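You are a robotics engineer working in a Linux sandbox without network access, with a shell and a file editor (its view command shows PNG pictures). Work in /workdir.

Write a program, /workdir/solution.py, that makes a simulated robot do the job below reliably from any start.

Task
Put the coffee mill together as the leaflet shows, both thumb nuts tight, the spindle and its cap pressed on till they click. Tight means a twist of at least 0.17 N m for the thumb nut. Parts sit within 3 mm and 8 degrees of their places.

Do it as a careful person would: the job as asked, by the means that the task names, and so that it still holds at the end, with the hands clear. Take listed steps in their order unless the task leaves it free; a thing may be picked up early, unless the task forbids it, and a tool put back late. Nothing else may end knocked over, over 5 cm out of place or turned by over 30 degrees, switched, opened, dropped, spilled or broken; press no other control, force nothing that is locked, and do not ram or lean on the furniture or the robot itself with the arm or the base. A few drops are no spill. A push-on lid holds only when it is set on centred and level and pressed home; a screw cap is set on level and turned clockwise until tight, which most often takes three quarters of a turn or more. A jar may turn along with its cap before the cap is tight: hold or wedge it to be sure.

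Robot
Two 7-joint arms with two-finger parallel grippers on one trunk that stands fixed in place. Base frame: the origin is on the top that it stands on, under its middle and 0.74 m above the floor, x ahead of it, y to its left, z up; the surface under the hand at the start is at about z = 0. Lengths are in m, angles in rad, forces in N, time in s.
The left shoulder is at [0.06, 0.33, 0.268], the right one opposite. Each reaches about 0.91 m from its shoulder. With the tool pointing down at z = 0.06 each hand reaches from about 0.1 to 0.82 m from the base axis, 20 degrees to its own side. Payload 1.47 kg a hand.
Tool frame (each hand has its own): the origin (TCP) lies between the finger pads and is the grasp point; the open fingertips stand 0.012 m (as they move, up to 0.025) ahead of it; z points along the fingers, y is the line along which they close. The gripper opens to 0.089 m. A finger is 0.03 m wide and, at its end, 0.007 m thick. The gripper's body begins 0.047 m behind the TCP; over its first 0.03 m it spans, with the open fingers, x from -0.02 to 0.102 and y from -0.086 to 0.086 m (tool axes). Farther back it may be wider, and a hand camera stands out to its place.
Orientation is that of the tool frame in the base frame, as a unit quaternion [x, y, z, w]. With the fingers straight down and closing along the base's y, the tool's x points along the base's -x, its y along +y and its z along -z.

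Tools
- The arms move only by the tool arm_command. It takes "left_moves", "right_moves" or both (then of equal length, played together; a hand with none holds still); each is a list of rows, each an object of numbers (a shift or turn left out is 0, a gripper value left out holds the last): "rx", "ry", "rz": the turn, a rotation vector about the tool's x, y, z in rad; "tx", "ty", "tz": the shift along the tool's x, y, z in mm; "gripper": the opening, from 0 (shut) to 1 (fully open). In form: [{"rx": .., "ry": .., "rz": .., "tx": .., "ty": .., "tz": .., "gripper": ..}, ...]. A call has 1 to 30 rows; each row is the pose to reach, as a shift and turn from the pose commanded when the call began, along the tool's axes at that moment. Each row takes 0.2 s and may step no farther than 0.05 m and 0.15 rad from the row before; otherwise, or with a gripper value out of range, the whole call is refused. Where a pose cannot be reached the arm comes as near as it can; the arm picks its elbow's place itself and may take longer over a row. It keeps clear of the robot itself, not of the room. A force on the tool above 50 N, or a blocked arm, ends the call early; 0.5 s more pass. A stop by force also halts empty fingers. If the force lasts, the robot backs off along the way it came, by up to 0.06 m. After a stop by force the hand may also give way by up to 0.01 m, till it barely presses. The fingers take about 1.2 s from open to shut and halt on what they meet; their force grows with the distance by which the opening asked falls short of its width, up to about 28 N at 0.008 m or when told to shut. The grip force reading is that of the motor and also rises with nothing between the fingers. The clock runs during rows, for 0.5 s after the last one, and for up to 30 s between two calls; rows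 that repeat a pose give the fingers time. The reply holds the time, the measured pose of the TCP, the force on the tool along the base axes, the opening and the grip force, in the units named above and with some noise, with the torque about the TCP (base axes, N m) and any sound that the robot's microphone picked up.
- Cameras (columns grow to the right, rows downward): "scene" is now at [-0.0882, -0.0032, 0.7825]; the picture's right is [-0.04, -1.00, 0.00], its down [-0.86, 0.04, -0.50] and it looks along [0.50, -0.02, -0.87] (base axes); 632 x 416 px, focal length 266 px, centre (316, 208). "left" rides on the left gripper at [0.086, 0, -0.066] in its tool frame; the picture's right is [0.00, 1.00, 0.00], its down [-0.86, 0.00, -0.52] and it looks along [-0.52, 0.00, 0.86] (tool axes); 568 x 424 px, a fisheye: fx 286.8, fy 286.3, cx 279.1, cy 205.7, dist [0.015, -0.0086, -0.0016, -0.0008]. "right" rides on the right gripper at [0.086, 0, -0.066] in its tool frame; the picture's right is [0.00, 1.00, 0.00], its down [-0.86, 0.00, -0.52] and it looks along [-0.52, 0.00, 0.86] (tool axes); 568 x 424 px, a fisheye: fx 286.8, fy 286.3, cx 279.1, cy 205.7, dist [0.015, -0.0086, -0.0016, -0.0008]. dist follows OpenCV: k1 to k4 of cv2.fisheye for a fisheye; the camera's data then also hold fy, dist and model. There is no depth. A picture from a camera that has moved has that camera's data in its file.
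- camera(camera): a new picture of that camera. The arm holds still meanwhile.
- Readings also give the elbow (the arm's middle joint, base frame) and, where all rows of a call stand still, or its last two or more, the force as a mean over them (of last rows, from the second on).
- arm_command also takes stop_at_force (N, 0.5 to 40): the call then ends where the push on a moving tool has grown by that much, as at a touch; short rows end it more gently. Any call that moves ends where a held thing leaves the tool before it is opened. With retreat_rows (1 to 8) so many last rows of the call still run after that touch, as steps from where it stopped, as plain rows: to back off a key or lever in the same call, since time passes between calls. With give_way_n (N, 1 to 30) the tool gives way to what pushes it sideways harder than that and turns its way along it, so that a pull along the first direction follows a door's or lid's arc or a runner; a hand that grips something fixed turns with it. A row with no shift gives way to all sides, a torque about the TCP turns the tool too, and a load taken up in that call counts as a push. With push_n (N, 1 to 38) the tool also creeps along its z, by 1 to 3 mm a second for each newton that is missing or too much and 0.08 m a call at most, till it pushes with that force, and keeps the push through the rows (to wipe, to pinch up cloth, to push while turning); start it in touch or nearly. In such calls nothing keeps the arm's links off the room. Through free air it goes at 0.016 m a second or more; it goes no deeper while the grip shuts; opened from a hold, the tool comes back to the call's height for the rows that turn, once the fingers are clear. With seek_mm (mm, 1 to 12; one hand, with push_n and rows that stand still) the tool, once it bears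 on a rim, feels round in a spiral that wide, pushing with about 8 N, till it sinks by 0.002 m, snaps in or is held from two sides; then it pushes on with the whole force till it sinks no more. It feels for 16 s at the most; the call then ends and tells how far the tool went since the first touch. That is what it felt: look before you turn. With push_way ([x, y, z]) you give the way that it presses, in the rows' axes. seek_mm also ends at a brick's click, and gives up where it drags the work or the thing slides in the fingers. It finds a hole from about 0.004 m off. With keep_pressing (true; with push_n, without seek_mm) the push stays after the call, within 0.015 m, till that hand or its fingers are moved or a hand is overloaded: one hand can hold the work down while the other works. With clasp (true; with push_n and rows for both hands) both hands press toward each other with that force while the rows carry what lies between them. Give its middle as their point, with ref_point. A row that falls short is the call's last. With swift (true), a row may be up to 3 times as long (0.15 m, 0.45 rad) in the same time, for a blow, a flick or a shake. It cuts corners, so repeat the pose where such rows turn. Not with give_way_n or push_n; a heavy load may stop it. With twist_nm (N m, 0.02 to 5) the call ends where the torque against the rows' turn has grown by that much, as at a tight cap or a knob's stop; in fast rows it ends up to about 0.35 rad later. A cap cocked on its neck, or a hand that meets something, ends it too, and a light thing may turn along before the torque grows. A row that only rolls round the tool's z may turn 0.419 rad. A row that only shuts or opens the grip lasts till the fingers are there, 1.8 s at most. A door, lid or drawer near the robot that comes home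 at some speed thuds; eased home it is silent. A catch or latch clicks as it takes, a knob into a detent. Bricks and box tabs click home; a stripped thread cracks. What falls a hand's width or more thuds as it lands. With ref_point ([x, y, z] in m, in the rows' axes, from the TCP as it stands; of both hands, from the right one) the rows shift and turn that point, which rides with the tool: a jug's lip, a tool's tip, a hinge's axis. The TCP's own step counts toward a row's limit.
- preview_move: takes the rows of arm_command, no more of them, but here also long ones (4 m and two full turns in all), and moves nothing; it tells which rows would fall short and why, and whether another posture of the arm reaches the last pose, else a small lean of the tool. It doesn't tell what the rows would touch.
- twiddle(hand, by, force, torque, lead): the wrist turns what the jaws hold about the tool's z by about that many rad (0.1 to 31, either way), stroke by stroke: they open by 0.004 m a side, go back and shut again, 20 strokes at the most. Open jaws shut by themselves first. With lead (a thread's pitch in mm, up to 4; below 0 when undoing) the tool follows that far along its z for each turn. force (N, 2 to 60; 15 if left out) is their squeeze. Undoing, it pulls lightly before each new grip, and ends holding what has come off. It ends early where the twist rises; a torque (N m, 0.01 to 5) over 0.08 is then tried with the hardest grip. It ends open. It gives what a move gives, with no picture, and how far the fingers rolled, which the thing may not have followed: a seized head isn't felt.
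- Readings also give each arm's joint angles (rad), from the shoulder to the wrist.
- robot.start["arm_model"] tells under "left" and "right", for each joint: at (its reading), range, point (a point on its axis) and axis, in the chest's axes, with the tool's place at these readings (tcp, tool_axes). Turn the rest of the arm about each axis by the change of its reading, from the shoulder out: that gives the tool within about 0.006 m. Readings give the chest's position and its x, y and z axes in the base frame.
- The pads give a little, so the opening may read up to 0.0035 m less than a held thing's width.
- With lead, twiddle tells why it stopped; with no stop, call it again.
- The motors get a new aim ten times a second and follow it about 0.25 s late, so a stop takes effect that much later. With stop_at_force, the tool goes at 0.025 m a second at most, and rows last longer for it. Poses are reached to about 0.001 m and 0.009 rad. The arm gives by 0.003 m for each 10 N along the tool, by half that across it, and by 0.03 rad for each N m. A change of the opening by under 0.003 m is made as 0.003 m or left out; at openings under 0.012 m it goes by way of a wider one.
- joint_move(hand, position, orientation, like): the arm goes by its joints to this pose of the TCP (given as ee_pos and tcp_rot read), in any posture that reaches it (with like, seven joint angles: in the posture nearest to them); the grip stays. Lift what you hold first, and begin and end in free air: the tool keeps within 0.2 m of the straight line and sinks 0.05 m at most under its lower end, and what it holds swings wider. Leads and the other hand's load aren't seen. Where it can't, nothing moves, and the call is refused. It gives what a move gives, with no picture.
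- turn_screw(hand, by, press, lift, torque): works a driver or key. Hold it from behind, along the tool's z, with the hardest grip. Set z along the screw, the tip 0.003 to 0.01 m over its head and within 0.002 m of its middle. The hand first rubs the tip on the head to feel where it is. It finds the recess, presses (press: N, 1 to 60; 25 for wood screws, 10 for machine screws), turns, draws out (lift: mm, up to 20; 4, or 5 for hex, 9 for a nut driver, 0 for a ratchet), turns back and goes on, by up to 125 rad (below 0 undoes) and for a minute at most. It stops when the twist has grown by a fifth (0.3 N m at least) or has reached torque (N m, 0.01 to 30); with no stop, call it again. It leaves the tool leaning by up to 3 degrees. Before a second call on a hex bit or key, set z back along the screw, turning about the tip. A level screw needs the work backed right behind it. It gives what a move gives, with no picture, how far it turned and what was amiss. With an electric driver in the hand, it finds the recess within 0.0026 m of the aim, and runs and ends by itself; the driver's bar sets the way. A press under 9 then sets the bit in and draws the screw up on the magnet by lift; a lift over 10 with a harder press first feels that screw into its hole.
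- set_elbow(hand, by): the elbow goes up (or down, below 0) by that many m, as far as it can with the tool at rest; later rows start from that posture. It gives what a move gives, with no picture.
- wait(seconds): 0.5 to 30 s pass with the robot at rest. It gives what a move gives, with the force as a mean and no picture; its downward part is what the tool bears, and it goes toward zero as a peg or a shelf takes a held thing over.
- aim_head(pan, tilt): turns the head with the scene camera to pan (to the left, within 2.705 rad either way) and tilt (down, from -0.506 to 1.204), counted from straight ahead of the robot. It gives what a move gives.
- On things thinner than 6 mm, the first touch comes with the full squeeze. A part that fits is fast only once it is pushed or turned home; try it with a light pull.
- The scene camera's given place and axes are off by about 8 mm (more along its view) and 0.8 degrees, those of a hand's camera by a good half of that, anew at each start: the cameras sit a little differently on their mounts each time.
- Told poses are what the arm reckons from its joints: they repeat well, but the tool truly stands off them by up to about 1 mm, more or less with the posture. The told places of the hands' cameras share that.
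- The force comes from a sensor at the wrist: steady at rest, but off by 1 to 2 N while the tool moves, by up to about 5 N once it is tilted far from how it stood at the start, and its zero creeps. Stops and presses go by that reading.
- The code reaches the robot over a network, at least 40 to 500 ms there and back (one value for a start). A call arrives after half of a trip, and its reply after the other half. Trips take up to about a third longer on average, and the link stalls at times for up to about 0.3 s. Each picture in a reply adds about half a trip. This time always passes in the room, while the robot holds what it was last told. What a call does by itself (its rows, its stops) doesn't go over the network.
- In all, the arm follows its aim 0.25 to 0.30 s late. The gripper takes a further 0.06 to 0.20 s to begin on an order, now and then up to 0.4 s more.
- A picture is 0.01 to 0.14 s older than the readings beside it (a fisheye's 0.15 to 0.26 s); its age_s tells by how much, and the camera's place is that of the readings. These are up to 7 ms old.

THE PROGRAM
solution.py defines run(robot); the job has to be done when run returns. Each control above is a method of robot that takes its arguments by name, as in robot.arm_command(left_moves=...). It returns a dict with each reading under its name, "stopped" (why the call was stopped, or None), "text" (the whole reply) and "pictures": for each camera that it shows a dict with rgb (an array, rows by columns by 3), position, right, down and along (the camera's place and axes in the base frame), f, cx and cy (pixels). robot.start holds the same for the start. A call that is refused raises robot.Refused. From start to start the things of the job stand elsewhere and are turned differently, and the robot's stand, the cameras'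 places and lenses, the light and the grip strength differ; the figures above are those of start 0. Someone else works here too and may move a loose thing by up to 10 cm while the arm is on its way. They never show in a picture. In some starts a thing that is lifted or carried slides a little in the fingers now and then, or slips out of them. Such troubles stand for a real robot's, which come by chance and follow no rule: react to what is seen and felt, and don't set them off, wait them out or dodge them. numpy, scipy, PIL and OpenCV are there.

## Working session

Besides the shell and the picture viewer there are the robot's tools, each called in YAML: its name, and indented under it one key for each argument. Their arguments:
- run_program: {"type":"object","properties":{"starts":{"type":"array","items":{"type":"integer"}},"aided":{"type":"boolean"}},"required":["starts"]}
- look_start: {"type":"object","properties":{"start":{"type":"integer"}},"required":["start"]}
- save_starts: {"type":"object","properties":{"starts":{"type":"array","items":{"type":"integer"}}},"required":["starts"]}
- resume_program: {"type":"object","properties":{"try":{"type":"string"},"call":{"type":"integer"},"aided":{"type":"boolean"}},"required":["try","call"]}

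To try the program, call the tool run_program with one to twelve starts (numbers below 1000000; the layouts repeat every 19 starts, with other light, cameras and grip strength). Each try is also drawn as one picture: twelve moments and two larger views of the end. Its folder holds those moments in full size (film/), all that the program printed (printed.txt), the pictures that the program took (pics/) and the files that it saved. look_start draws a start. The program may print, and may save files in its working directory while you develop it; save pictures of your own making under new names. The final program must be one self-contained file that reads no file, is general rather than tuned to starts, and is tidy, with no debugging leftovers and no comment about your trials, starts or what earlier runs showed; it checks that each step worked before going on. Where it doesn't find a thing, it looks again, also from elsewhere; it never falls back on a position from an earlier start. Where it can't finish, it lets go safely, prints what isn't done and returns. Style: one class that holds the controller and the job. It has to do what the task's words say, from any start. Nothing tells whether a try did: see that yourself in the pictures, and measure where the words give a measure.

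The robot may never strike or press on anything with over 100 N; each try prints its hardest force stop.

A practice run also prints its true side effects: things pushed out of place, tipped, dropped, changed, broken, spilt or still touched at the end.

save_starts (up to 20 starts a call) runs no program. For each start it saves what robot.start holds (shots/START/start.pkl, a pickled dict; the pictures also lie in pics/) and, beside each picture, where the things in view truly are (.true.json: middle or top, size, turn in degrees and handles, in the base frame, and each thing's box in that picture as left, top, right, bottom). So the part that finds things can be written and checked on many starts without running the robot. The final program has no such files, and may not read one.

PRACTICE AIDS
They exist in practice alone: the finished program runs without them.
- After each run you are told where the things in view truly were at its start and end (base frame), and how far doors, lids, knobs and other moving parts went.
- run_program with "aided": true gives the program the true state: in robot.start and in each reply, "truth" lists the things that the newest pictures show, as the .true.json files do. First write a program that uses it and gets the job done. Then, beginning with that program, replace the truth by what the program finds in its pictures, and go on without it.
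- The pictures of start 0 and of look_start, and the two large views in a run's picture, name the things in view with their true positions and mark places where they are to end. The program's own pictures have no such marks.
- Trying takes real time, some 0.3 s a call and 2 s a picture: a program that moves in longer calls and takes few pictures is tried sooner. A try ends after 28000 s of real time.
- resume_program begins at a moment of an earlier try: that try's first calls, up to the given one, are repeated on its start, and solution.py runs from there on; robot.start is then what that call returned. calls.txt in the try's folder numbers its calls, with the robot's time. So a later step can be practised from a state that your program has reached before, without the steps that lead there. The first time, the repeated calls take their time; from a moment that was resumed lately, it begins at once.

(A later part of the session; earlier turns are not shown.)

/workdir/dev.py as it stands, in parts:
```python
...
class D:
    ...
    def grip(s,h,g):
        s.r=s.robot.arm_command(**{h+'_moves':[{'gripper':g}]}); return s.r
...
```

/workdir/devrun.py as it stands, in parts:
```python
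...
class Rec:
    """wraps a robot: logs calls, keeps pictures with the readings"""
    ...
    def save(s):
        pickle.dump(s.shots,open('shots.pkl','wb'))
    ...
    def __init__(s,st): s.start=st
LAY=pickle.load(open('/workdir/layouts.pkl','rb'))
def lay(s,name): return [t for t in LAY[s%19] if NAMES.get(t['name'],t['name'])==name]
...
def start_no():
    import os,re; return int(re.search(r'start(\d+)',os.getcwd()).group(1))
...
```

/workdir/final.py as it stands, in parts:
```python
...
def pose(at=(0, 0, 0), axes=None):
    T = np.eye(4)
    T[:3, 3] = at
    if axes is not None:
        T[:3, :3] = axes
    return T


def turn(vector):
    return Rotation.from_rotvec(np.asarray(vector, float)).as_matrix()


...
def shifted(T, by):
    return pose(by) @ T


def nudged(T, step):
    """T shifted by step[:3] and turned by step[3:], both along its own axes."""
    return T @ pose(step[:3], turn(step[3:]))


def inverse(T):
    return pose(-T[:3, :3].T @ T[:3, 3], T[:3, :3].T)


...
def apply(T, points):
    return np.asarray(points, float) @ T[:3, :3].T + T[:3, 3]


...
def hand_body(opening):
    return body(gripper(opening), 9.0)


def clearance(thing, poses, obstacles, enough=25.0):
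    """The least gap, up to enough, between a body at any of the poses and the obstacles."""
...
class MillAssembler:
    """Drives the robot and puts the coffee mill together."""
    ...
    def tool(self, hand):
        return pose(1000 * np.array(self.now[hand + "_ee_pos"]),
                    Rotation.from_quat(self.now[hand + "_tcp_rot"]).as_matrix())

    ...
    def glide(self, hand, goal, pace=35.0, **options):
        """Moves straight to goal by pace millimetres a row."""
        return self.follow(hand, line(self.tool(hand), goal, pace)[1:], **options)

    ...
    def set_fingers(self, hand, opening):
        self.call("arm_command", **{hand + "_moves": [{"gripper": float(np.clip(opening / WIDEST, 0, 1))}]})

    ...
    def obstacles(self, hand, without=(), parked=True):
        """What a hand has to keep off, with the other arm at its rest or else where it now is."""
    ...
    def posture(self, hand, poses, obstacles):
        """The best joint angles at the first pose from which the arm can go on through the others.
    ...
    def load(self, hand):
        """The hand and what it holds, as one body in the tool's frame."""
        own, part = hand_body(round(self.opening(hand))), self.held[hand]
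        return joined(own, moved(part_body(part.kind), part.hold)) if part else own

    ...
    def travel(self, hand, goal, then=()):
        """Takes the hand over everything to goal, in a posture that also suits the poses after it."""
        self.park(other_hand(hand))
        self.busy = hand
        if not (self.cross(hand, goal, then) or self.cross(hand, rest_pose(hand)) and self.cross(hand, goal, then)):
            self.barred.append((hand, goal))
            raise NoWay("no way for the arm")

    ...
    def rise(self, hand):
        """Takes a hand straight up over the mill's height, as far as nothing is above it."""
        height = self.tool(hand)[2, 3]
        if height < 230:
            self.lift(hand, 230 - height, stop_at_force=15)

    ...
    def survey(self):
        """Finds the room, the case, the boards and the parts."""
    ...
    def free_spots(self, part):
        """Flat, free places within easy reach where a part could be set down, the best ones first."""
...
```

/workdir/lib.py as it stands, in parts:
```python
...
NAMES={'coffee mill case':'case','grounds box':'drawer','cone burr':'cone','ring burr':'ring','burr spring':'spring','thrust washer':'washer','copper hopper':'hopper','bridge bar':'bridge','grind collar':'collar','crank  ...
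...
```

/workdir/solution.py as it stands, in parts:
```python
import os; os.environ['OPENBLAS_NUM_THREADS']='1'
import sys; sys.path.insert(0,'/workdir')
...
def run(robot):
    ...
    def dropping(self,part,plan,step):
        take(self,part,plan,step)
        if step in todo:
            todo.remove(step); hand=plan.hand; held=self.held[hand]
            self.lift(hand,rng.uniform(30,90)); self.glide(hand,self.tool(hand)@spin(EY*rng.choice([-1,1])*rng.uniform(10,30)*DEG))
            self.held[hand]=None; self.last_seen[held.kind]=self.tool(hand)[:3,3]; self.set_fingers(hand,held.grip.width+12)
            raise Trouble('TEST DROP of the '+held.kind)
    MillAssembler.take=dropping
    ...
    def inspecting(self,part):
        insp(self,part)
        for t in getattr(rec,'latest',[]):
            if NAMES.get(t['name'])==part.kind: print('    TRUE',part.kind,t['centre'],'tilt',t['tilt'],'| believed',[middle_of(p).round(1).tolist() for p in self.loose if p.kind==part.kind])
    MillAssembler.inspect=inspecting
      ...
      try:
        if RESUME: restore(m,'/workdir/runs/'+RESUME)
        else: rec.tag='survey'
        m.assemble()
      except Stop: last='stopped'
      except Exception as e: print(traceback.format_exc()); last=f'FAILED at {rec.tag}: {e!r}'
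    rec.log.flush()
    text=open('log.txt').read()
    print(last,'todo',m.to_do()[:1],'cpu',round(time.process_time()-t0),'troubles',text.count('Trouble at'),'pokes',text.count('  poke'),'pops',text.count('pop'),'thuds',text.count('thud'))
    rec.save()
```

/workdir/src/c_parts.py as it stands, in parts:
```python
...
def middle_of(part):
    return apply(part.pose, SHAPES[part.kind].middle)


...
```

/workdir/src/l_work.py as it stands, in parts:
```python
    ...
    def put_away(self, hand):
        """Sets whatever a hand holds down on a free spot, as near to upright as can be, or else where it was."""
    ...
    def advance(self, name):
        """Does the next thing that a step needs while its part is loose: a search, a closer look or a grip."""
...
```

```bash
cd /workdir && cat > dev_tip.py <<'E'
import os; os.environ['OPENBLAS_NUM_THREADS']='1'
import sys; sys.path.insert(0,'/workdir')
from devrun import *
import contextlib
class Stop(Exception): pass
def run(robot):
    rec=Rec(robot); m=rec.m=MillAssembler(rec); rng=np.random.default_rng(start_no()); out=[]
    insp=MillAssembler.inspect
    def inspecting(self,part):
        insp(self,part)
        for t in getattr(rec,'latest',[]):
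            if NAMES.get(t['name'])==part.kind: print('    TRUE',part.kind,t['centre'],'tilt',t['tilt'],'| believed',[middle_of(p).round(1).tolist() for p in self.loose if p.kind==part.kind]); out.append(f"{part.kind[0]}{t['tilt']}")
    MillAssembler.inspect=inspecting
    def until_held(name):
        for _ in range(14):
            if any(m.held.values()): return next(h for h in HANDS if m.held[h])
            try: m.advance(name)
            except Trouble as t:
                print('Trouble at',t); out.append('!')
                with suppress(Trouble): m.rise(m.busy)
    with contextlib.redirect_stdout(rec.log):
      try:
        rec.tag='survey'; m.survey()
        for name in ('crank','drawer'):
          rec.tag=name
          for k in range(4):
            hand=until_held(name)
            if not hand: out.append('STUCK'); break
            held=m.held[hand]
            if held.kind!=name or k==3:
                m.put_away(hand); continue
            part=Record(kind=name,pose=m.tool(hand)@held.hold); done=False
            for spot in m.free_spots(part):
                for a in rng.permutation(12)*30:
                    T=pose(spot,turn(EZ*a*DEG)@turn(EX*rng.choice([-1,1])*(80 if name=='crank' else 65)*DEG))@pose(-SHAPES[name].middle)
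                    G=T@inverse(held.hold); load=hand_body(round(held.grip.width+30)); G=shifted(G,EZ*(spot[2]+8-apply(G,load.points)[:,2].min()))
                    obst=m.obstacles(hand)
                    if clearance(load,[G,shifted(G,80*EZ)],obst[1:],10)>=10 and m.posture(hand,[shifted(G,100*EZ),G],obst):
                        try: m.travel(hand,shifted(G,60*EZ),[G])
                        except Trouble: continue
                        m.glide(hand,G); done=True; break
                if done or not m.held[hand]: break
            if not done: 
                if m.held[hand]: m.put_away(hand)
                continue
            m.held[hand]=None; m.last_seen[name]=m.tool(hand)[:3,3]; m.set_fingers(hand,held.grip.width+30); out.append('|')
            m.glide(hand,nudged(m.tool(hand),np.array([0,0,-(75 if name=='drawer' else 45),0,0,0.]))); m.rise(hand); print('TEST DROP')
      except Exception as e: print(traceback.format_exc()); out.append(repr(e))
    print(' '.join(out)); rec.save()
E
cp dev_tip.py solution.py
```

```text
(no output)
```

run_program:
  starts: [19,22,25,30,35,37]
  aided: true

```text
start 19: the program ran to its end; ended at 3500 s after 1223 calls; force stops 0; side effects: none; picture: runs/027_start19/film.png
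truly, at the start (base frame, m): coffee mill case middle [0.284, -0.033, 0.072], turned -100.0 degrees; grounds box middle [0.286, 0.11, 0.027], turned -116.0 degrees; cone burr middle [0.441, 0.22, 0.02], turned 150.0 degrees; ring burr middle [0.452, 0.311, 0.02], turned 108.0 degrees; burr spring middle [0.394, 0.229, 0.019], turned -29.0 degrees; thrust washer middle [0.31, 0.2, 0.018], turned -90.0 degrees; copper hopper middle [0.18, 0.239, 0.025], turned -135.0 degrees; bridge bar middle [0.46, -0.25, 0.02], turned -90.0 degrees; grind collar middle [0.461, -0.463, 0.009], turned 127.0 degrees; crank arm middle [0.469, -0.374, 0.021], turned 89.0 degrees; crank grip middle [0.223, -0.293, 0.018], turned 90.0 degrees; mill spindle middle [0.46, 0.115, 0.063], turned -90.0 degrees; thumb nut middle [0.632, -0.347, 0.007], turned 39.0 degrees; thumb nut middle [0.35, -0.366, 0.015], turned 177.0 degrees; spindle cap middle [0.358, -0.281, 0.016], turned -90.0 degrees; blue burr board middle [0.38, 0.195, 0.017], turned -90.0 degrees
truly, at the end (base frame, m): coffee mill case middle [0.284, -0.033, 0.072], turned -100.0 degrees; grounds box middle [0.123, -0.588, 0.019], turned 26.0 degrees; cone burr middle [0.441, 0.22, 0.02], turned 150.0 degrees; ring burr middle [0.452, 0.311, 0.02], turned 108.0 degrees; burr spring middle [0.394, 0.229, 0.019], turned -29.0 degrees; thrust washer middle [0.31, 0.2, 0.018], turned -90.0 degrees; copper hopper middle [0.18, 0.239, 0.025], turned -135.0 degrees; bridge bar middle [0.46, -0.25, 0.02], turned -90.0 degrees; grind collar middle [0.461, -0.463, 0.009], turned 127.0 degrees; crank arm middle [0.317, -0.542, 0.008], turned -169.0 degrees; crank grip middle [0.223, -0.293, 0.018], turned 90.0 degrees; mill spindle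 middle [0.46, 0.115, 0.063], turned -90.0 degrees; thumb nut middle [0.632, -0.347, 0.007], turned 39.0 degrees; thumb nut middle [0.35, -0.366, 0.015], turned 177.0 degrees; spindle cap middle [0.358, -0.281, 0.016], turned -90.0 degrees; blue crank board middle [0.38, -0.295, 0.01], turned -90.0 degrees
c0 | c90 c90 c90 c90 c90 c90 c90 STUCK | d0 | d0 | ! ! ! ! ! ! ! ! ! ! ! ! ! ! STUCK

start 22: the program ran to its end; ended at 759 s after 409 calls; force stops 0; side effects: none; picture: runs/027_start22/film.png
truly, at the start (base frame, m): coffee mill case middle [0.34, 0.014, 0.072], turned 88.0 degrees; grounds box middle [0.556, 0.381, 0.019], turned -58.0 degrees; cone burr middle [0.402, 0.112, 0.017], turned 95.0 degrees; ring burr middle [0.184, 0.129, 0.012], turned -95.0 degrees; burr spring middle [0.364, 0.217, 0.019], turned 134.0 degrees; thrust washer middle [0.31, 0.25, 0.018], turned -90.0 degrees; copper hopper middle [0.199, 0.271, 0.025], turned 43.0 degrees; bridge bar middle [0.46, -0.2, 0.02], turned -90.0 degrees; grind collar middle [0.388, -0.451, 0.009], turned -147.0 degrees; crank arm middle [0.361, -0.164, 0.021], turned -121.0 degrees; crank grip middle [0.186, -0.109, 0.018], turned -114.0 degrees; mill spindle middle [0.46, 0.165, 0.063], turned -90.0 degrees; thumb nut middle [0.365, -0.362, 0.015], turned 101.0 degrees; thumb nut middle [0.204, -0.232, 0.007], turned -86.0 degrees; spindle cap middle [0.358, -0.253, 0.016], turned 29.0 degrees; coffee mill leaflet middle [0.6, 0.0, 0.133], turned -90.0 degrees
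truly, at the end (base frame, m): coffee mill case middle [0.34, 0.014, 0.072], turned 88.0 degrees; grounds box middle [0.569, 0.433, 0.019], turned 165.0 degrees; cone burr middle [0.402, 0.112, 0.017], turned 95.0 degrees; ring burr middle [0.184, 0.129, 0.012], turned -95.0 degrees; burr spring middle [0.364, 0.217, 0.019], turned 134.0 degrees; thrust washer middle [0.31, 0.25, 0.018], turned -90.0 degrees; copper hopper middle [0.199, 0.271, 0.025], turned 43.0 degrees; bridge bar middle [0.46, -0.2, 0.02], turned -90.0 degrees; grind collar middle [0.388, -0.451, 0.009], turned -147.0 degrees; crank arm middle [0.268, -0.507, 0.008], turned -29.0 degrees; crank grip middle [0.186, -0.109, 0.018], turned -114.0 degrees; mill spindle middle [0.46, 0.165, 0.063], turned -90.0 degrees; thumb nut middle [0.365, -0.362, 0.015], turned 101.0 degrees; thumb nut middle [0.204, -0.232, 0.007], turned -86.0 degrees; spindle cap middle [0.358, -0.253, 0.016], turned 29.0 degrees; blue burr board middle [0.38, 0.245, 0.017], turned -90.0 degrees
| c0 | c0 | c90 c90 c90 c90 c90 c90 c90 STUCK | d0 | d0 | d0

start 25: the program ran to its end; ended at 696 s after 332 calls; force stops 0; side effects: none; picture: runs/027_start25/film.png
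truly, at the start (base frame, m): coffee mill case middle [0.283, 0.023, 0.072], turned -83.0 degrees; grounds box middle [0.228, 0.184, 0.023], turned -104.0 degrees; cone burr middle [0.212, 0.262, 0.012], turned 163.0 degrees; ring burr middle [0.437, 0.477, 0.012], turned 177.0 degrees; burr spring middle [0.363, 0.292, 0.019], turned -169.0 degrees; thrust washer middle [0.31, 0.3, 0.018], turned -90.0 degrees; copper hopper middle [0.189, 0.456, 0.025], turned 170.0 degrees; bridge bar middle [0.46, -0.15, 0.02], turned -90.0 degrees; grind collar middle [0.189, -0.1, 0.009], turned 91.0 degrees; crank arm middle [0.242, -0.213, 0.013], turned 112.0 degrees; crank grip middle [0.33, -0.085, 0.026], turned 20.0 degrees; mill spindle middle [0.46, 0.215, 0.063], turned -90.0 degrees; thumb nut middle [0.481, -0.327, 0.011], turned -154.0 degrees; thumb nut middle [0.406, 0.108, 0.007], turned -5.0 degrees; spindle cap middle [0.376, -0.157, 0.016], turned 103.0 degrees; blue burr board middle [0.38, 0.295, 0.017], turned -90.0 degrees
truly, at the end (base frame, m): coffee mill case middle [0.303, 0.018, 0.072], turned -97.0 degrees; grounds box middle [0.484, -0.457, 0.019], turned 135.0 degrees; cone burr middle [0.212, 0.262, 0.012], turned 163.0 degrees; ring burr middle [0.437, 0.477, 0.012], turned 177.0 degrees; burr spring middle [0.363, 0.292, 0.019], turned -169.0 degrees; thrust washer middle [0.31, 0.3, 0.018], turned -90.0 degrees; copper hopper middle [0.189, 0.456, 0.025], turned 170.0 degrees; bridge bar middle [0.46, -0.15, 0.02], turned -90.0 degrees; grind collar middle [0.189, -0.1, 0.009], turned 91.0 degrees; crank grip middle [0.33, -0.085, 0.026], turned 20.0 degrees; mill spindle middle [0.46, 0.215, 0.063], turned -90.0 degrees; thumb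 nut middle [0.481, -0.327, 0.011], turned -154.0 degrees; thumb nut middle [0.406, 0.108, 0.007], turned -5.0 degrees; spindle cap middle [0.376, -0.157, 0.016], turned 103.0 degrees; blue crank board middle [0.38, -0.195, 0.01], turned -90.0 degrees; small water glass middle [0.245, -0.66, 0.043], turned -90.0 degrees
| c0 | c0 | c0 d5 | d0 | d0 | d0

start 30: the program ran to its end; ended at 1745 s after 697 calls; force stops 0; side effects: none; picture: runs/027_start30/film.png
truly, at the start (base frame, m): coffee mill case middle [0.261, -0.125, 0.072], turned 92.0 degrees; grounds box middle [0.295, 0.024, 0.027], turned -138.0 degrees; cone burr middle [0.068, 0.097, 0.012], turned -74.0 degrees; ring burr middle [0.502, 0.215, 0.012], turned -113.0 degrees; burr spring middle [0.335, 0.15, 0.019], turned -90.0 degrees; thrust washer middle [0.26, 0.15, 0.018], turned -90.0 degrees; copper hopper middle [0.231, 0.273, 0.03], turned 123.0 degrees; bridge bar middle [0.41, -0.3, 0.02], turned -90.0 degrees; grind collar middle [0.508, -0.384, 0.009], turned 100.0 degrees; crank arm middle [0.423, -0.159, 0.013], turned -88.0 degrees; crank grip middle [0.37, -0.158, 0.018], turned 38.0 degrees; mill spindle middle [0.41, 0.065, 0.063], turned -90.0 degrees; thumb nut middle [0.163, -0.213, 0.007], turned -88.0 degrees; thumb nut middle [0.38, -0.419, 0.015], turned -117.0 degrees; spindle cap middle [0.325, -0.384, 0.016], turned -105.0 degrees; coffee mill leaflet middle [0.55, -0.1, 0.133], turned -90.0 degrees
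truly, at the end (base frame, m): coffee mill case middle [0.261, -0.125, 0.072], turned 92.0 degrees; grounds box middle [0.547, 0.328, 0.019], turned -14.0 degrees; cone burr middle [0.068, 0.097, 0.012], turned -74.0 degrees; ring burr middle [0.502, 0.215, 0.012], turned -113.0 degrees; burr spring middle [0.335, 0.15, 0.019], turned -90.0 degrees; thrust washer middle [0.26, 0.15, 0.018], turned -90.0 degrees; copper hopper middle [0.231, 0.273, 0.03], turned 123.0 degrees; bridge bar middle [0.41, -0.3, 0.02], turned -90.0 degrees; grind collar middle [0.508, -0.384, 0.009], turned 100.0 degrees; crank arm middle [0.24, -0.565, 0.008], turned -167.0 degrees; crank grip middle [0.336, -0.304, 0.026], turned 128.0 degrees; mill spindle middle [0.41, 0.065, 0.063], turned -90.0 degrees; thumb nut middle [0.163, -0.213, 0.007], turned -88.0 degrees; thumb nut middle [0.38, -0.419, 0.015], turned -117.0 degrees; spindle cap middle [0.325, -0.384, 0.016], turned -105.0 degrees; blue burr board middle [0.33, 0.145, 0.017], turned -90.0 degrees
| c0 | c90 c90 c90 c90 c90 c90 c90 STUCK g0 | ! ! ! ! ! ! ! ! ! ! ! ! ! ! STUCK

start 35: the program ran to its end; ended at 674 s after 332 calls; force stops 0; side effects: none; picture: runs/027_start35/film.png
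truly, at the start (base frame, m): coffee mill case middle [0.242, 0.0, 0.072], turned -173.0 degrees; grounds box middle [0.224, 0.442, 0.019], turned 77.0 degrees; cone burr middle [0.386, 0.281, 0.02], turned -147.0 degrees; ring burr middle [0.417, 0.349, 0.02], turned -14.0 degrees; burr spring middle [0.304, 0.216, 0.019], turned 134.0 degrees; thrust washer middle [0.26, 0.25, 0.018], turned -90.0 degrees; copper hopper middle [0.078, 0.16, 0.025], turned 4.0 degrees; bridge bar middle [0.41, -0.2, 0.02], turned -90.0 degrees; grind collar middle [0.492, -0.25, 0.009], turned -40.0 degrees; crank arm middle [0.25, -0.245, 0.021], turned 1.0 degrees; crank grip middle [0.296, -0.343, 0.026], turned 21.0 degrees; mill spindle middle [0.41, 0.165, 0.063], turned -90.0 degrees; thumb nut middle [0.301, -0.195, 0.015], turned -119.0 degrees; thumb nut middle [0.402, -0.067, 0.007], turned -2.0 degrees; spindle cap middle [0.308, -0.284, 0.016], turned -163.0 degrees; blue crank board middle [0.33, -0.245, 0.01], turned -90.0 degrees
truly, at the end (base frame, m): coffee mill case middle [0.242, 0.0, 0.072], turned -173.0 degrees; grounds box middle [0.519, 0.446, 0.019], turned 165.0 degrees; cone burr middle [0.386, 0.281, 0.02], turned -147.0 degrees; ring burr middle [0.417, 0.349, 0.02], turned -14.0 degrees; burr spring middle [0.304, 0.216, 0.019], turned 134.0 degrees; thrust washer middle [0.26, 0.25, 0.018], turned -90.0 degrees; copper hopper middle [0.078, 0.16, 0.025], turned 4.0 degrees; bridge bar middle [0.41, -0.2, 0.02], turned -90.0 degrees; grind collar middle [0.492, -0.25, 0.009], turned -40.0 degrees; crank arm middle [0.299, -0.514, 0.013], turned -45.0 degrees; crank grip middle [0.296, -0.343, 0.026], turned 21.0 degrees; mill spindle middle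 [0.41, 0.165, 0.063], turned -90.0 degrees; thumb nut middle [0.301, -0.195, 0.015], turned -119.0 degrees; thumb nut middle [0.402, -0.067, 0.007], turned -2.0 degrees; spindle cap middle [0.308, -0.284, 0.016], turned -163.0 degrees; blue burr board middle [0.33, 0.245, 0.017], turned -90.0 degrees
c0 | c0 | c0 | c0 d0 | d0 | d0 | d0

start 37: the program ran to its end; ended at 911 s after 396 calls; force stops 0; side effects: none; picture: runs/027_start37/film.png
truly, at the start (base frame, m): coffee mill case middle [0.31, 0.032, 0.072], turned 176.0 degrees; grounds box middle [0.16, 0.165, 0.019], turned -76.0 degrees; cone burr middle [0.438, 0.374, 0.02], turned 47.0 degrees; ring burr middle [0.582, 0.324, 0.012], turned 132.0 degrees; burr spring middle [0.348, 0.318, 0.019], turned -19.0 degrees; thrust washer middle [0.31, 0.3, 0.018], turned -90.0 degrees; copper hopper middle [0.552, 0.467, 0.025], turned 47.0 degrees; bridge bar middle [0.451, -0.143, 0.02], turned -89.0 degrees; grind collar middle [0.176, -0.343, 0.009], turned 147.0 degrees; crank arm middle [0.333, -0.141, 0.021], turned -93.0 degrees; crank grip middle [0.138, -0.225, 0.018], turned 137.0 degrees; mill spindle middle [0.46, 0.215, 0.063], turned -90.0 degrees; thumb nut middle [0.406, -0.357, 0.007], turned 91.0 degrees; thumb nut middle [0.549, -0.358, 0.007], turned 144.0 degrees; spindle cap middle [0.374, -0.15, 0.016], turned 84.0 degrees; blue burr board middle [0.38, 0.295, 0.017], turned -90.0 degrees
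truly, at the end (base frame, m): coffee mill case middle [0.31, 0.032, 0.072], turned 176.0 degrees; grounds box middle [0.168, -0.093, 0.019], turned 150.0 degrees; cone burr middle [0.438, 0.374, 0.02], turned 47.0 degrees; ring burr middle [0.582, 0.324, 0.012], turned 132.0 degrees; thrust washer middle [0.31, 0.3, 0.018], turned -90.0 degrees; copper hopper middle [0.552, 0.467, 0.025], turned 47.0 degrees; bridge bar middle [0.451, -0.143, 0.02], turned -89.0 degrees; grind collar middle [0.176, -0.343, 0.009], turned 147.0 degrees; crank arm middle [0.238, -0.403, 0.008], turned 12.0 degrees; crank grip middle [0.138, -0.225, 0.018], turned 137.0 degrees; mill spindle middle [0.46, 0.215, 0.063], turned -90.0 degrees; thumb nut middle [0.406, -0.357, 0.007], turned 91.0 degrees; thumb nut middle [0.549, -0.358, 0.007], turned 144.0 degrees; spindle cap middle [0.374, -0.15, 0.016], turned 84.0 degrees; blue crank board middle [0.372, -0.19, 0.01], turned -89.0 degrees; blue burr board middle [0.38, 0.295, 0.017], turned -90.0 degrees
| c90 c90 c90 c90 c90 c90 c90 STUCK d0 | d0 | d0 | d0
```

```bash
cd /workdir; for s in 19 30; do echo == $s; grep -v -E '^[0-9]+ (t=|camera)' runs/027_start$s/log.txt | cut -c1-170 | tail -42 | head -24; done; echo == 25;  grep -v -E '^[0-9]+ (camera)' runs/027_start25/log.txt | awk '{ if (match($0,/F \[[^]]*\]/)) {s=substr($0,RSTART+3,RLENGTH-4); n=split(s,a,","); f=sqrt(a[1]^2+a[2]^2+a[3]^2); if (f>5) print} }' | cut -c1-220; grep -v -E '^[0-9]+ (t=|camera)' runs/027_start25/log.txt | cut -c1-170 | tail -32
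```

```text
== 19
  known [('spring', 0.68, 0), ('crank', 0.72, 90)] missing ['drawer']
Trouble at the drawer was not found
  known [('spring', 0.68, 0), ('crank', 0.72, 90)] missing ['drawer']
  known [('spring', 0.68, 0), ('crank', 0.72, 90)] missing ['drawer']
  known [('spring', 0.68, 0), ('crank', 0.72, 90)] missing ['drawer']
Trouble at the drawer was not found
  known [('spring', 0.68, 0), ('crank', 0.72, 90)] missing ['drawer']
  known [('spring', 0.68, 0), ('crank', 0.72, 90)] missing ['drawer']
  known [('spring', 0.68, 0), ('crank', 0.72, 90)] missing ['drawer']
Trouble at the drawer was not found
  known [('spring', 0.68, 0), ('crank', 0.72, 90)] missing ['drawer']
  known [('spring', 0.68, 0), ('crank', 0.72, 90)] missing ['drawer']
  known [('spring', 0.68, 0), ('crank', 0.72, 90)] missing ['drawer']
Trouble at the drawer was not found
  known [('spring', 0.68, 0), ('crank', 0.72, 90)] missing ['drawer']
  known [('spring', 0.68, 0), ('crank', 0.72, 90)] missing ['drawer']
  known [('spring', 0.68, 0), ('crank', 0.72, 90)] missing ['drawer']
Trouble at the drawer was not found
  known [('spring', 0.68, 0), ('crank', 0.72, 90)] missing ['drawer']
  known [('spring', 0.68, 0), ('crank', 0.72, 90)] missing ['drawer']
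  known [('spring', 0.68, 0), ('crank', 0.72, 90)] missing ['drawer']
Trouble at the drawer was not found
  known [('spring', 0.68, 0), ('crank', 0.72, 90)] missing ['drawer']
  known [('spring', 0.68, 0), ('crank', 0.72, 90)] missing ['drawer']
== 30
    TRUE crank [0.18, -0.544, 0.008] tilt 90 | believed [[180.6, -542.1, 8.4]]
  tipped [-0.13 -0.33 -0.48]
  inspected [('crank', 0.19, 90), ('crank', 0.41, 0), ('crank', 0.65, 102)]
    TRUE crank [0.193, -0.539, 0.008] tilt 90 | believed [[194.6, -539.0, 9.1]]
  tipped [-0.15 -0.29  1.31]
  inspected [('crank', 0.27, 90), ('crank', 0.53, 0), ('crank', 0.76, 90)]
    TRUE crank [0.209, -0.538, 0.008] tilt 90 | believed [[209.5, -538.7, 7.8]]
  tipped [ 0.95 -0.21  1.23]
  inspected [('crank', 0.13, 90), ('crank', 0.41, 6), ('crank', 0.75, 100)]
    TRUE crank [0.222, -0.541, 0.008] tilt 90 | believed [[223.5, -542.1, 9.2]]
  tipped [0.43 0.91 0.41]
  inspected [('crank', 0.25, 101), ('crank', 0.41, 7), ('crank', 0.67, 85)]
    TRUE crank [0.229, -0.549, 0.008] tilt 90 | believed [[232.4, -546.6, 10.4]]
  tipped [0.24 0.31 0.22]
  inspected [('crank', 0.21, 90), ('crank', 0.43, 0), ('crank', 0.58, 90)]
    TRUE crank [0.232, -0.554, 0.008] tilt 90 | believed [[232.1, -555.5, 8.0]]
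  tipped [-0.62 -0.53  0.33]
  inspected [('grip', 0.76, 0), ('grip', 0.76, 0), ('grip', 0.74, 0)]
    TRUE grip [0.37, -0.158, 0.018] tilt 0 | believed [[370.1, -157.9, 17.5]]
  plan drawer | grip None right 0 26.5 1.1
  located grip [-0.01  0.44 -0.  ] 0.73 0.76
  grasp off [-0.35 -0.77 -0.1 ] opening 24.8 24.5
    TRUE hold grip [-0.34  0.33 -0.5 ] tilt 0 0.1 
  plan drawer | drawer drawer left 0 26.083333333333336 0.7
== 25
124 t=260.5 joint_move right {} p [316.3, -438.6, 135.8] F [-3.1, -1.8, -4.0] M [-0.25, 0.46, -0.07] o 19.0 g 27.5 
125 t=261.6 arm_command right {'rows': 2, 'last': {'tx': -0.19, 'ty': 58.42, 'tz': 9.9}} p [317.8, -438.8, 76.9] F [-3.1, -1.5, -4.4] M [-0.29, 0.53, -0.03] o 19.0 g 28.0 
126 t=263.0 arm_command right {'rows': 1, 'last': {'gripper': 0.56}} p [317.3, -438.8, 77.0] F [-3.2, -1.6, -3.6] M [-0.29, 0.5, -0.04] o 49.6 g 0.2 
127 t=264.2 arm_command right {'rows': 2, 'last': {'tz': -45.0}} p [355.3, -416.1, 84.5] F [-3.0, -1.2, -3.9] M [-0.32, 0.53, -0.01] o 49.3 g 0.0 
128 t=270.8 arm_command right {'stop_at_force': 15, 'rows': 8, 'last': {'tx': 0.35, 'ty': -143.31, 'tz': -25.15}} p [355.8, -416.2, 230.6] F [-3.1, -1.8, -3.5] M [-0.28, 0.48, -0.08] o 49.6 g 0.1 
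154 t=319.3 joint_move right {} p [321.6, -441.3, 137.0] F [-3.4, -1.7, -3.9] M [-0.18, 0.49, -0.12] o 18.7 g 28.1 
155 t=320.5 arm_command right {'rows': 2, 'last': {'tx': 1.65, 'ty': -59.19, 'tz': 10.64}} p [321.2, -441.7, 76.6] F [-3.4, -1.6, -3.9] M [-0.18, 0.47, -0.1] o 18.7 g 28.0 
156 t=322.1 arm_command right {'rows': 1, 'last': {'gripper': 0.56}} p [320.7, -441.7, 76.4] F [-3.5, -1.7, -3.2] M [-0.2, 0.47, -0.12] o 49.6 g 0.1 
253 t=538.2 arm_command right {'rows': 3, 'last': {'tz': -75.0}} p [215.1, 145.7, 101.9] F [-8.9, 1.7, -2.7] M [0.07, -0.05, -0.53] o 86.4 g 0.0 
  inspected [('drawer', 0.77, 6), ('drawer', 0.77, 6), ('drawer', 0.77, 5)]
    TRUE drawer [0.228, 0.184, 0.023] tilt 5 | believed [[227.2, 183.8, 23.3]]
  plan drawer | drawer drawer right 0 26.083333333333336 1.1
  located drawer [ 0.47  0.23 -0.42] 0.84 0.77
  grasp off [-0.17  0.26  0.37] opening 56.4 56.3
    TRUE hold drawer [ 0.43 -0.33  0.08] tilt 6 6.0 
REFUSED joint_move it found no way there; nothing moved
REFUSED joint_move it found no way there; nothing moved
TEST DROP
  known [('nut', 0.79, 51), ('spring', 0.72, 0), ('crank', 0.0, 0)] missing []
  inspected [('drawer', 0.83, 0), ('drawer', 0.83, 0), ('drawer', 0.83, 0)]
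    TRUE drawer [0.177, 0.199, 0.019] tilt 0 | believed [[176.1, 199.0, 19.0]]
  plan drawer | drawer None right 19 22.0 1.9
  located drawer [ 0.12  0.4  -0.  ] 0.83 0.83
  grasp off [0.53 0.09 0.43] opening 56.4 56.3
    TRUE hold drawer [ 0.71  0.18 -0.25] tilt 0 0.2 
TEST DROP
  known [('nut', 0.79, 51), ('spring', 0.72, 0), ('crank', 0.0, 0), ('grip', 0.83, 0)] missing []
  inspected [('drawer', 0.84, 0), ('drawer', 0.84, 0), ('drawer', 0.84, 0)]
    TRUE drawer [0.126, 0.164, 0.019] tilt 0 | believed [[125.7, 164.2, 19.0]]
  plan drawer | drawer None right 14 24.333333333333336 2.8
  located drawer [-0.32  0.51  0.  ] 0.84 0.84
  grasp off [ 1.04 -0.06 -0.26] opening 56.4 56.3
    TRUE hold drawer [ 0.4   0.26 -0.11] tilt 0 0.3 
TEST DROP
  known [('nut', 0.79, 51), ('spring', 0.72, 0), ('crank', 0.0, 0), ('grip', 0.83, 0)] missing []
  inspected [('drawer', 0.81, 0), ('drawer', 0.81, 0), ('drawer', 0.81, 0)]
    TRUE drawer [0.509, -0.421, 0.019] tilt 0 | believed [[508.5, -421.1, 19.0]]
  plan drawer | drawer drawer right 0 28.708333333333332 0.8
  located drawer [ 0.29 -0.64 -0.  ] 0.79 0.81
  grasp off [-0.74  0.72 -0.64] opening 56.4 56.3
    TRUE hold drawer [ 1.    0.32 -0.04] tilt 0 0.4 
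```

```bash
cd /workdir && ls && wc -l src/*.py final.py && ls runs | tail -30
```

```text
__pycache__
build.py
camlib.py
dev.py
dev_full.py
dev_tip.py
devrun.py
dimfit.py
ed.py
final.py
gfit.py
joined.py
layouts.pkl
lg.sh
lib.py
mklay.py
pics
runs
shots
solution.py
src
src_bak1
src_bak2
src_bak3
src_bak4
start0
sv.py
t_a.py
t_b2.py
t_bias.py
t_bias2.py
t_board.py
t_c.py
t_cal.py
t_cal2.py
t_case.py
t_col.py
t_cov.py
t_cr2.py
t_crank.py
t_det.py
t_dims.py
t_dims2.py
t_end.py
t_flip.py
t_flip2.py
t_flip3.py
t_grip.py
t_h.py
t_h2.py
t_h3.py
t_ik.py
t_keep.py
t_l2.py
t_land.py
t_leaf.py
t_ly.py
t_map.py
t_mast.py
t_mem.py
t_oa.py
t_open.py
t_p.py
t_park.py
t_plan.py
t_poke.py
t_poke2.py
t_r.py
t_rel.py
t_ring.py
t_scene.py
t_seat.py
t_sl.py
t_sp.py
t_st.py
t_st2.py
t_v.py
t_wall.py
t_why.py
t_why2.py
t_x.py
tl.py
v
   100 src/a_head.py
   120 src/b_shapes.py
   120 src/c_parts.py
   164 src/d_vision.py
    64 src/d_zcolour.py
   109 src/e_arm.py
   118 src/f_space.py
    74 src/f_zgrips.py
   313 src/g_motion.py
   123 src/h_find.py
   199 src/i_parts.py
    83 src/j_search.py
   176 src/k_handle.py
   498 src/l_work.py
  2268 final.py
  4529 total
025_start21
025_start23
025_start24
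025_start26
025_start27
025_start28
025_start29
025_start31
025_start33
025_start35
025_start38
025_start39
026_start20
026_start21
026_start24
026_start27
026_start29
026_start30
026_start31
026_start33
026_start34
026_start35
026_start36
026_start37
027_start19
027_start22
027_start25
027_start30
027_start35
027_start37
```

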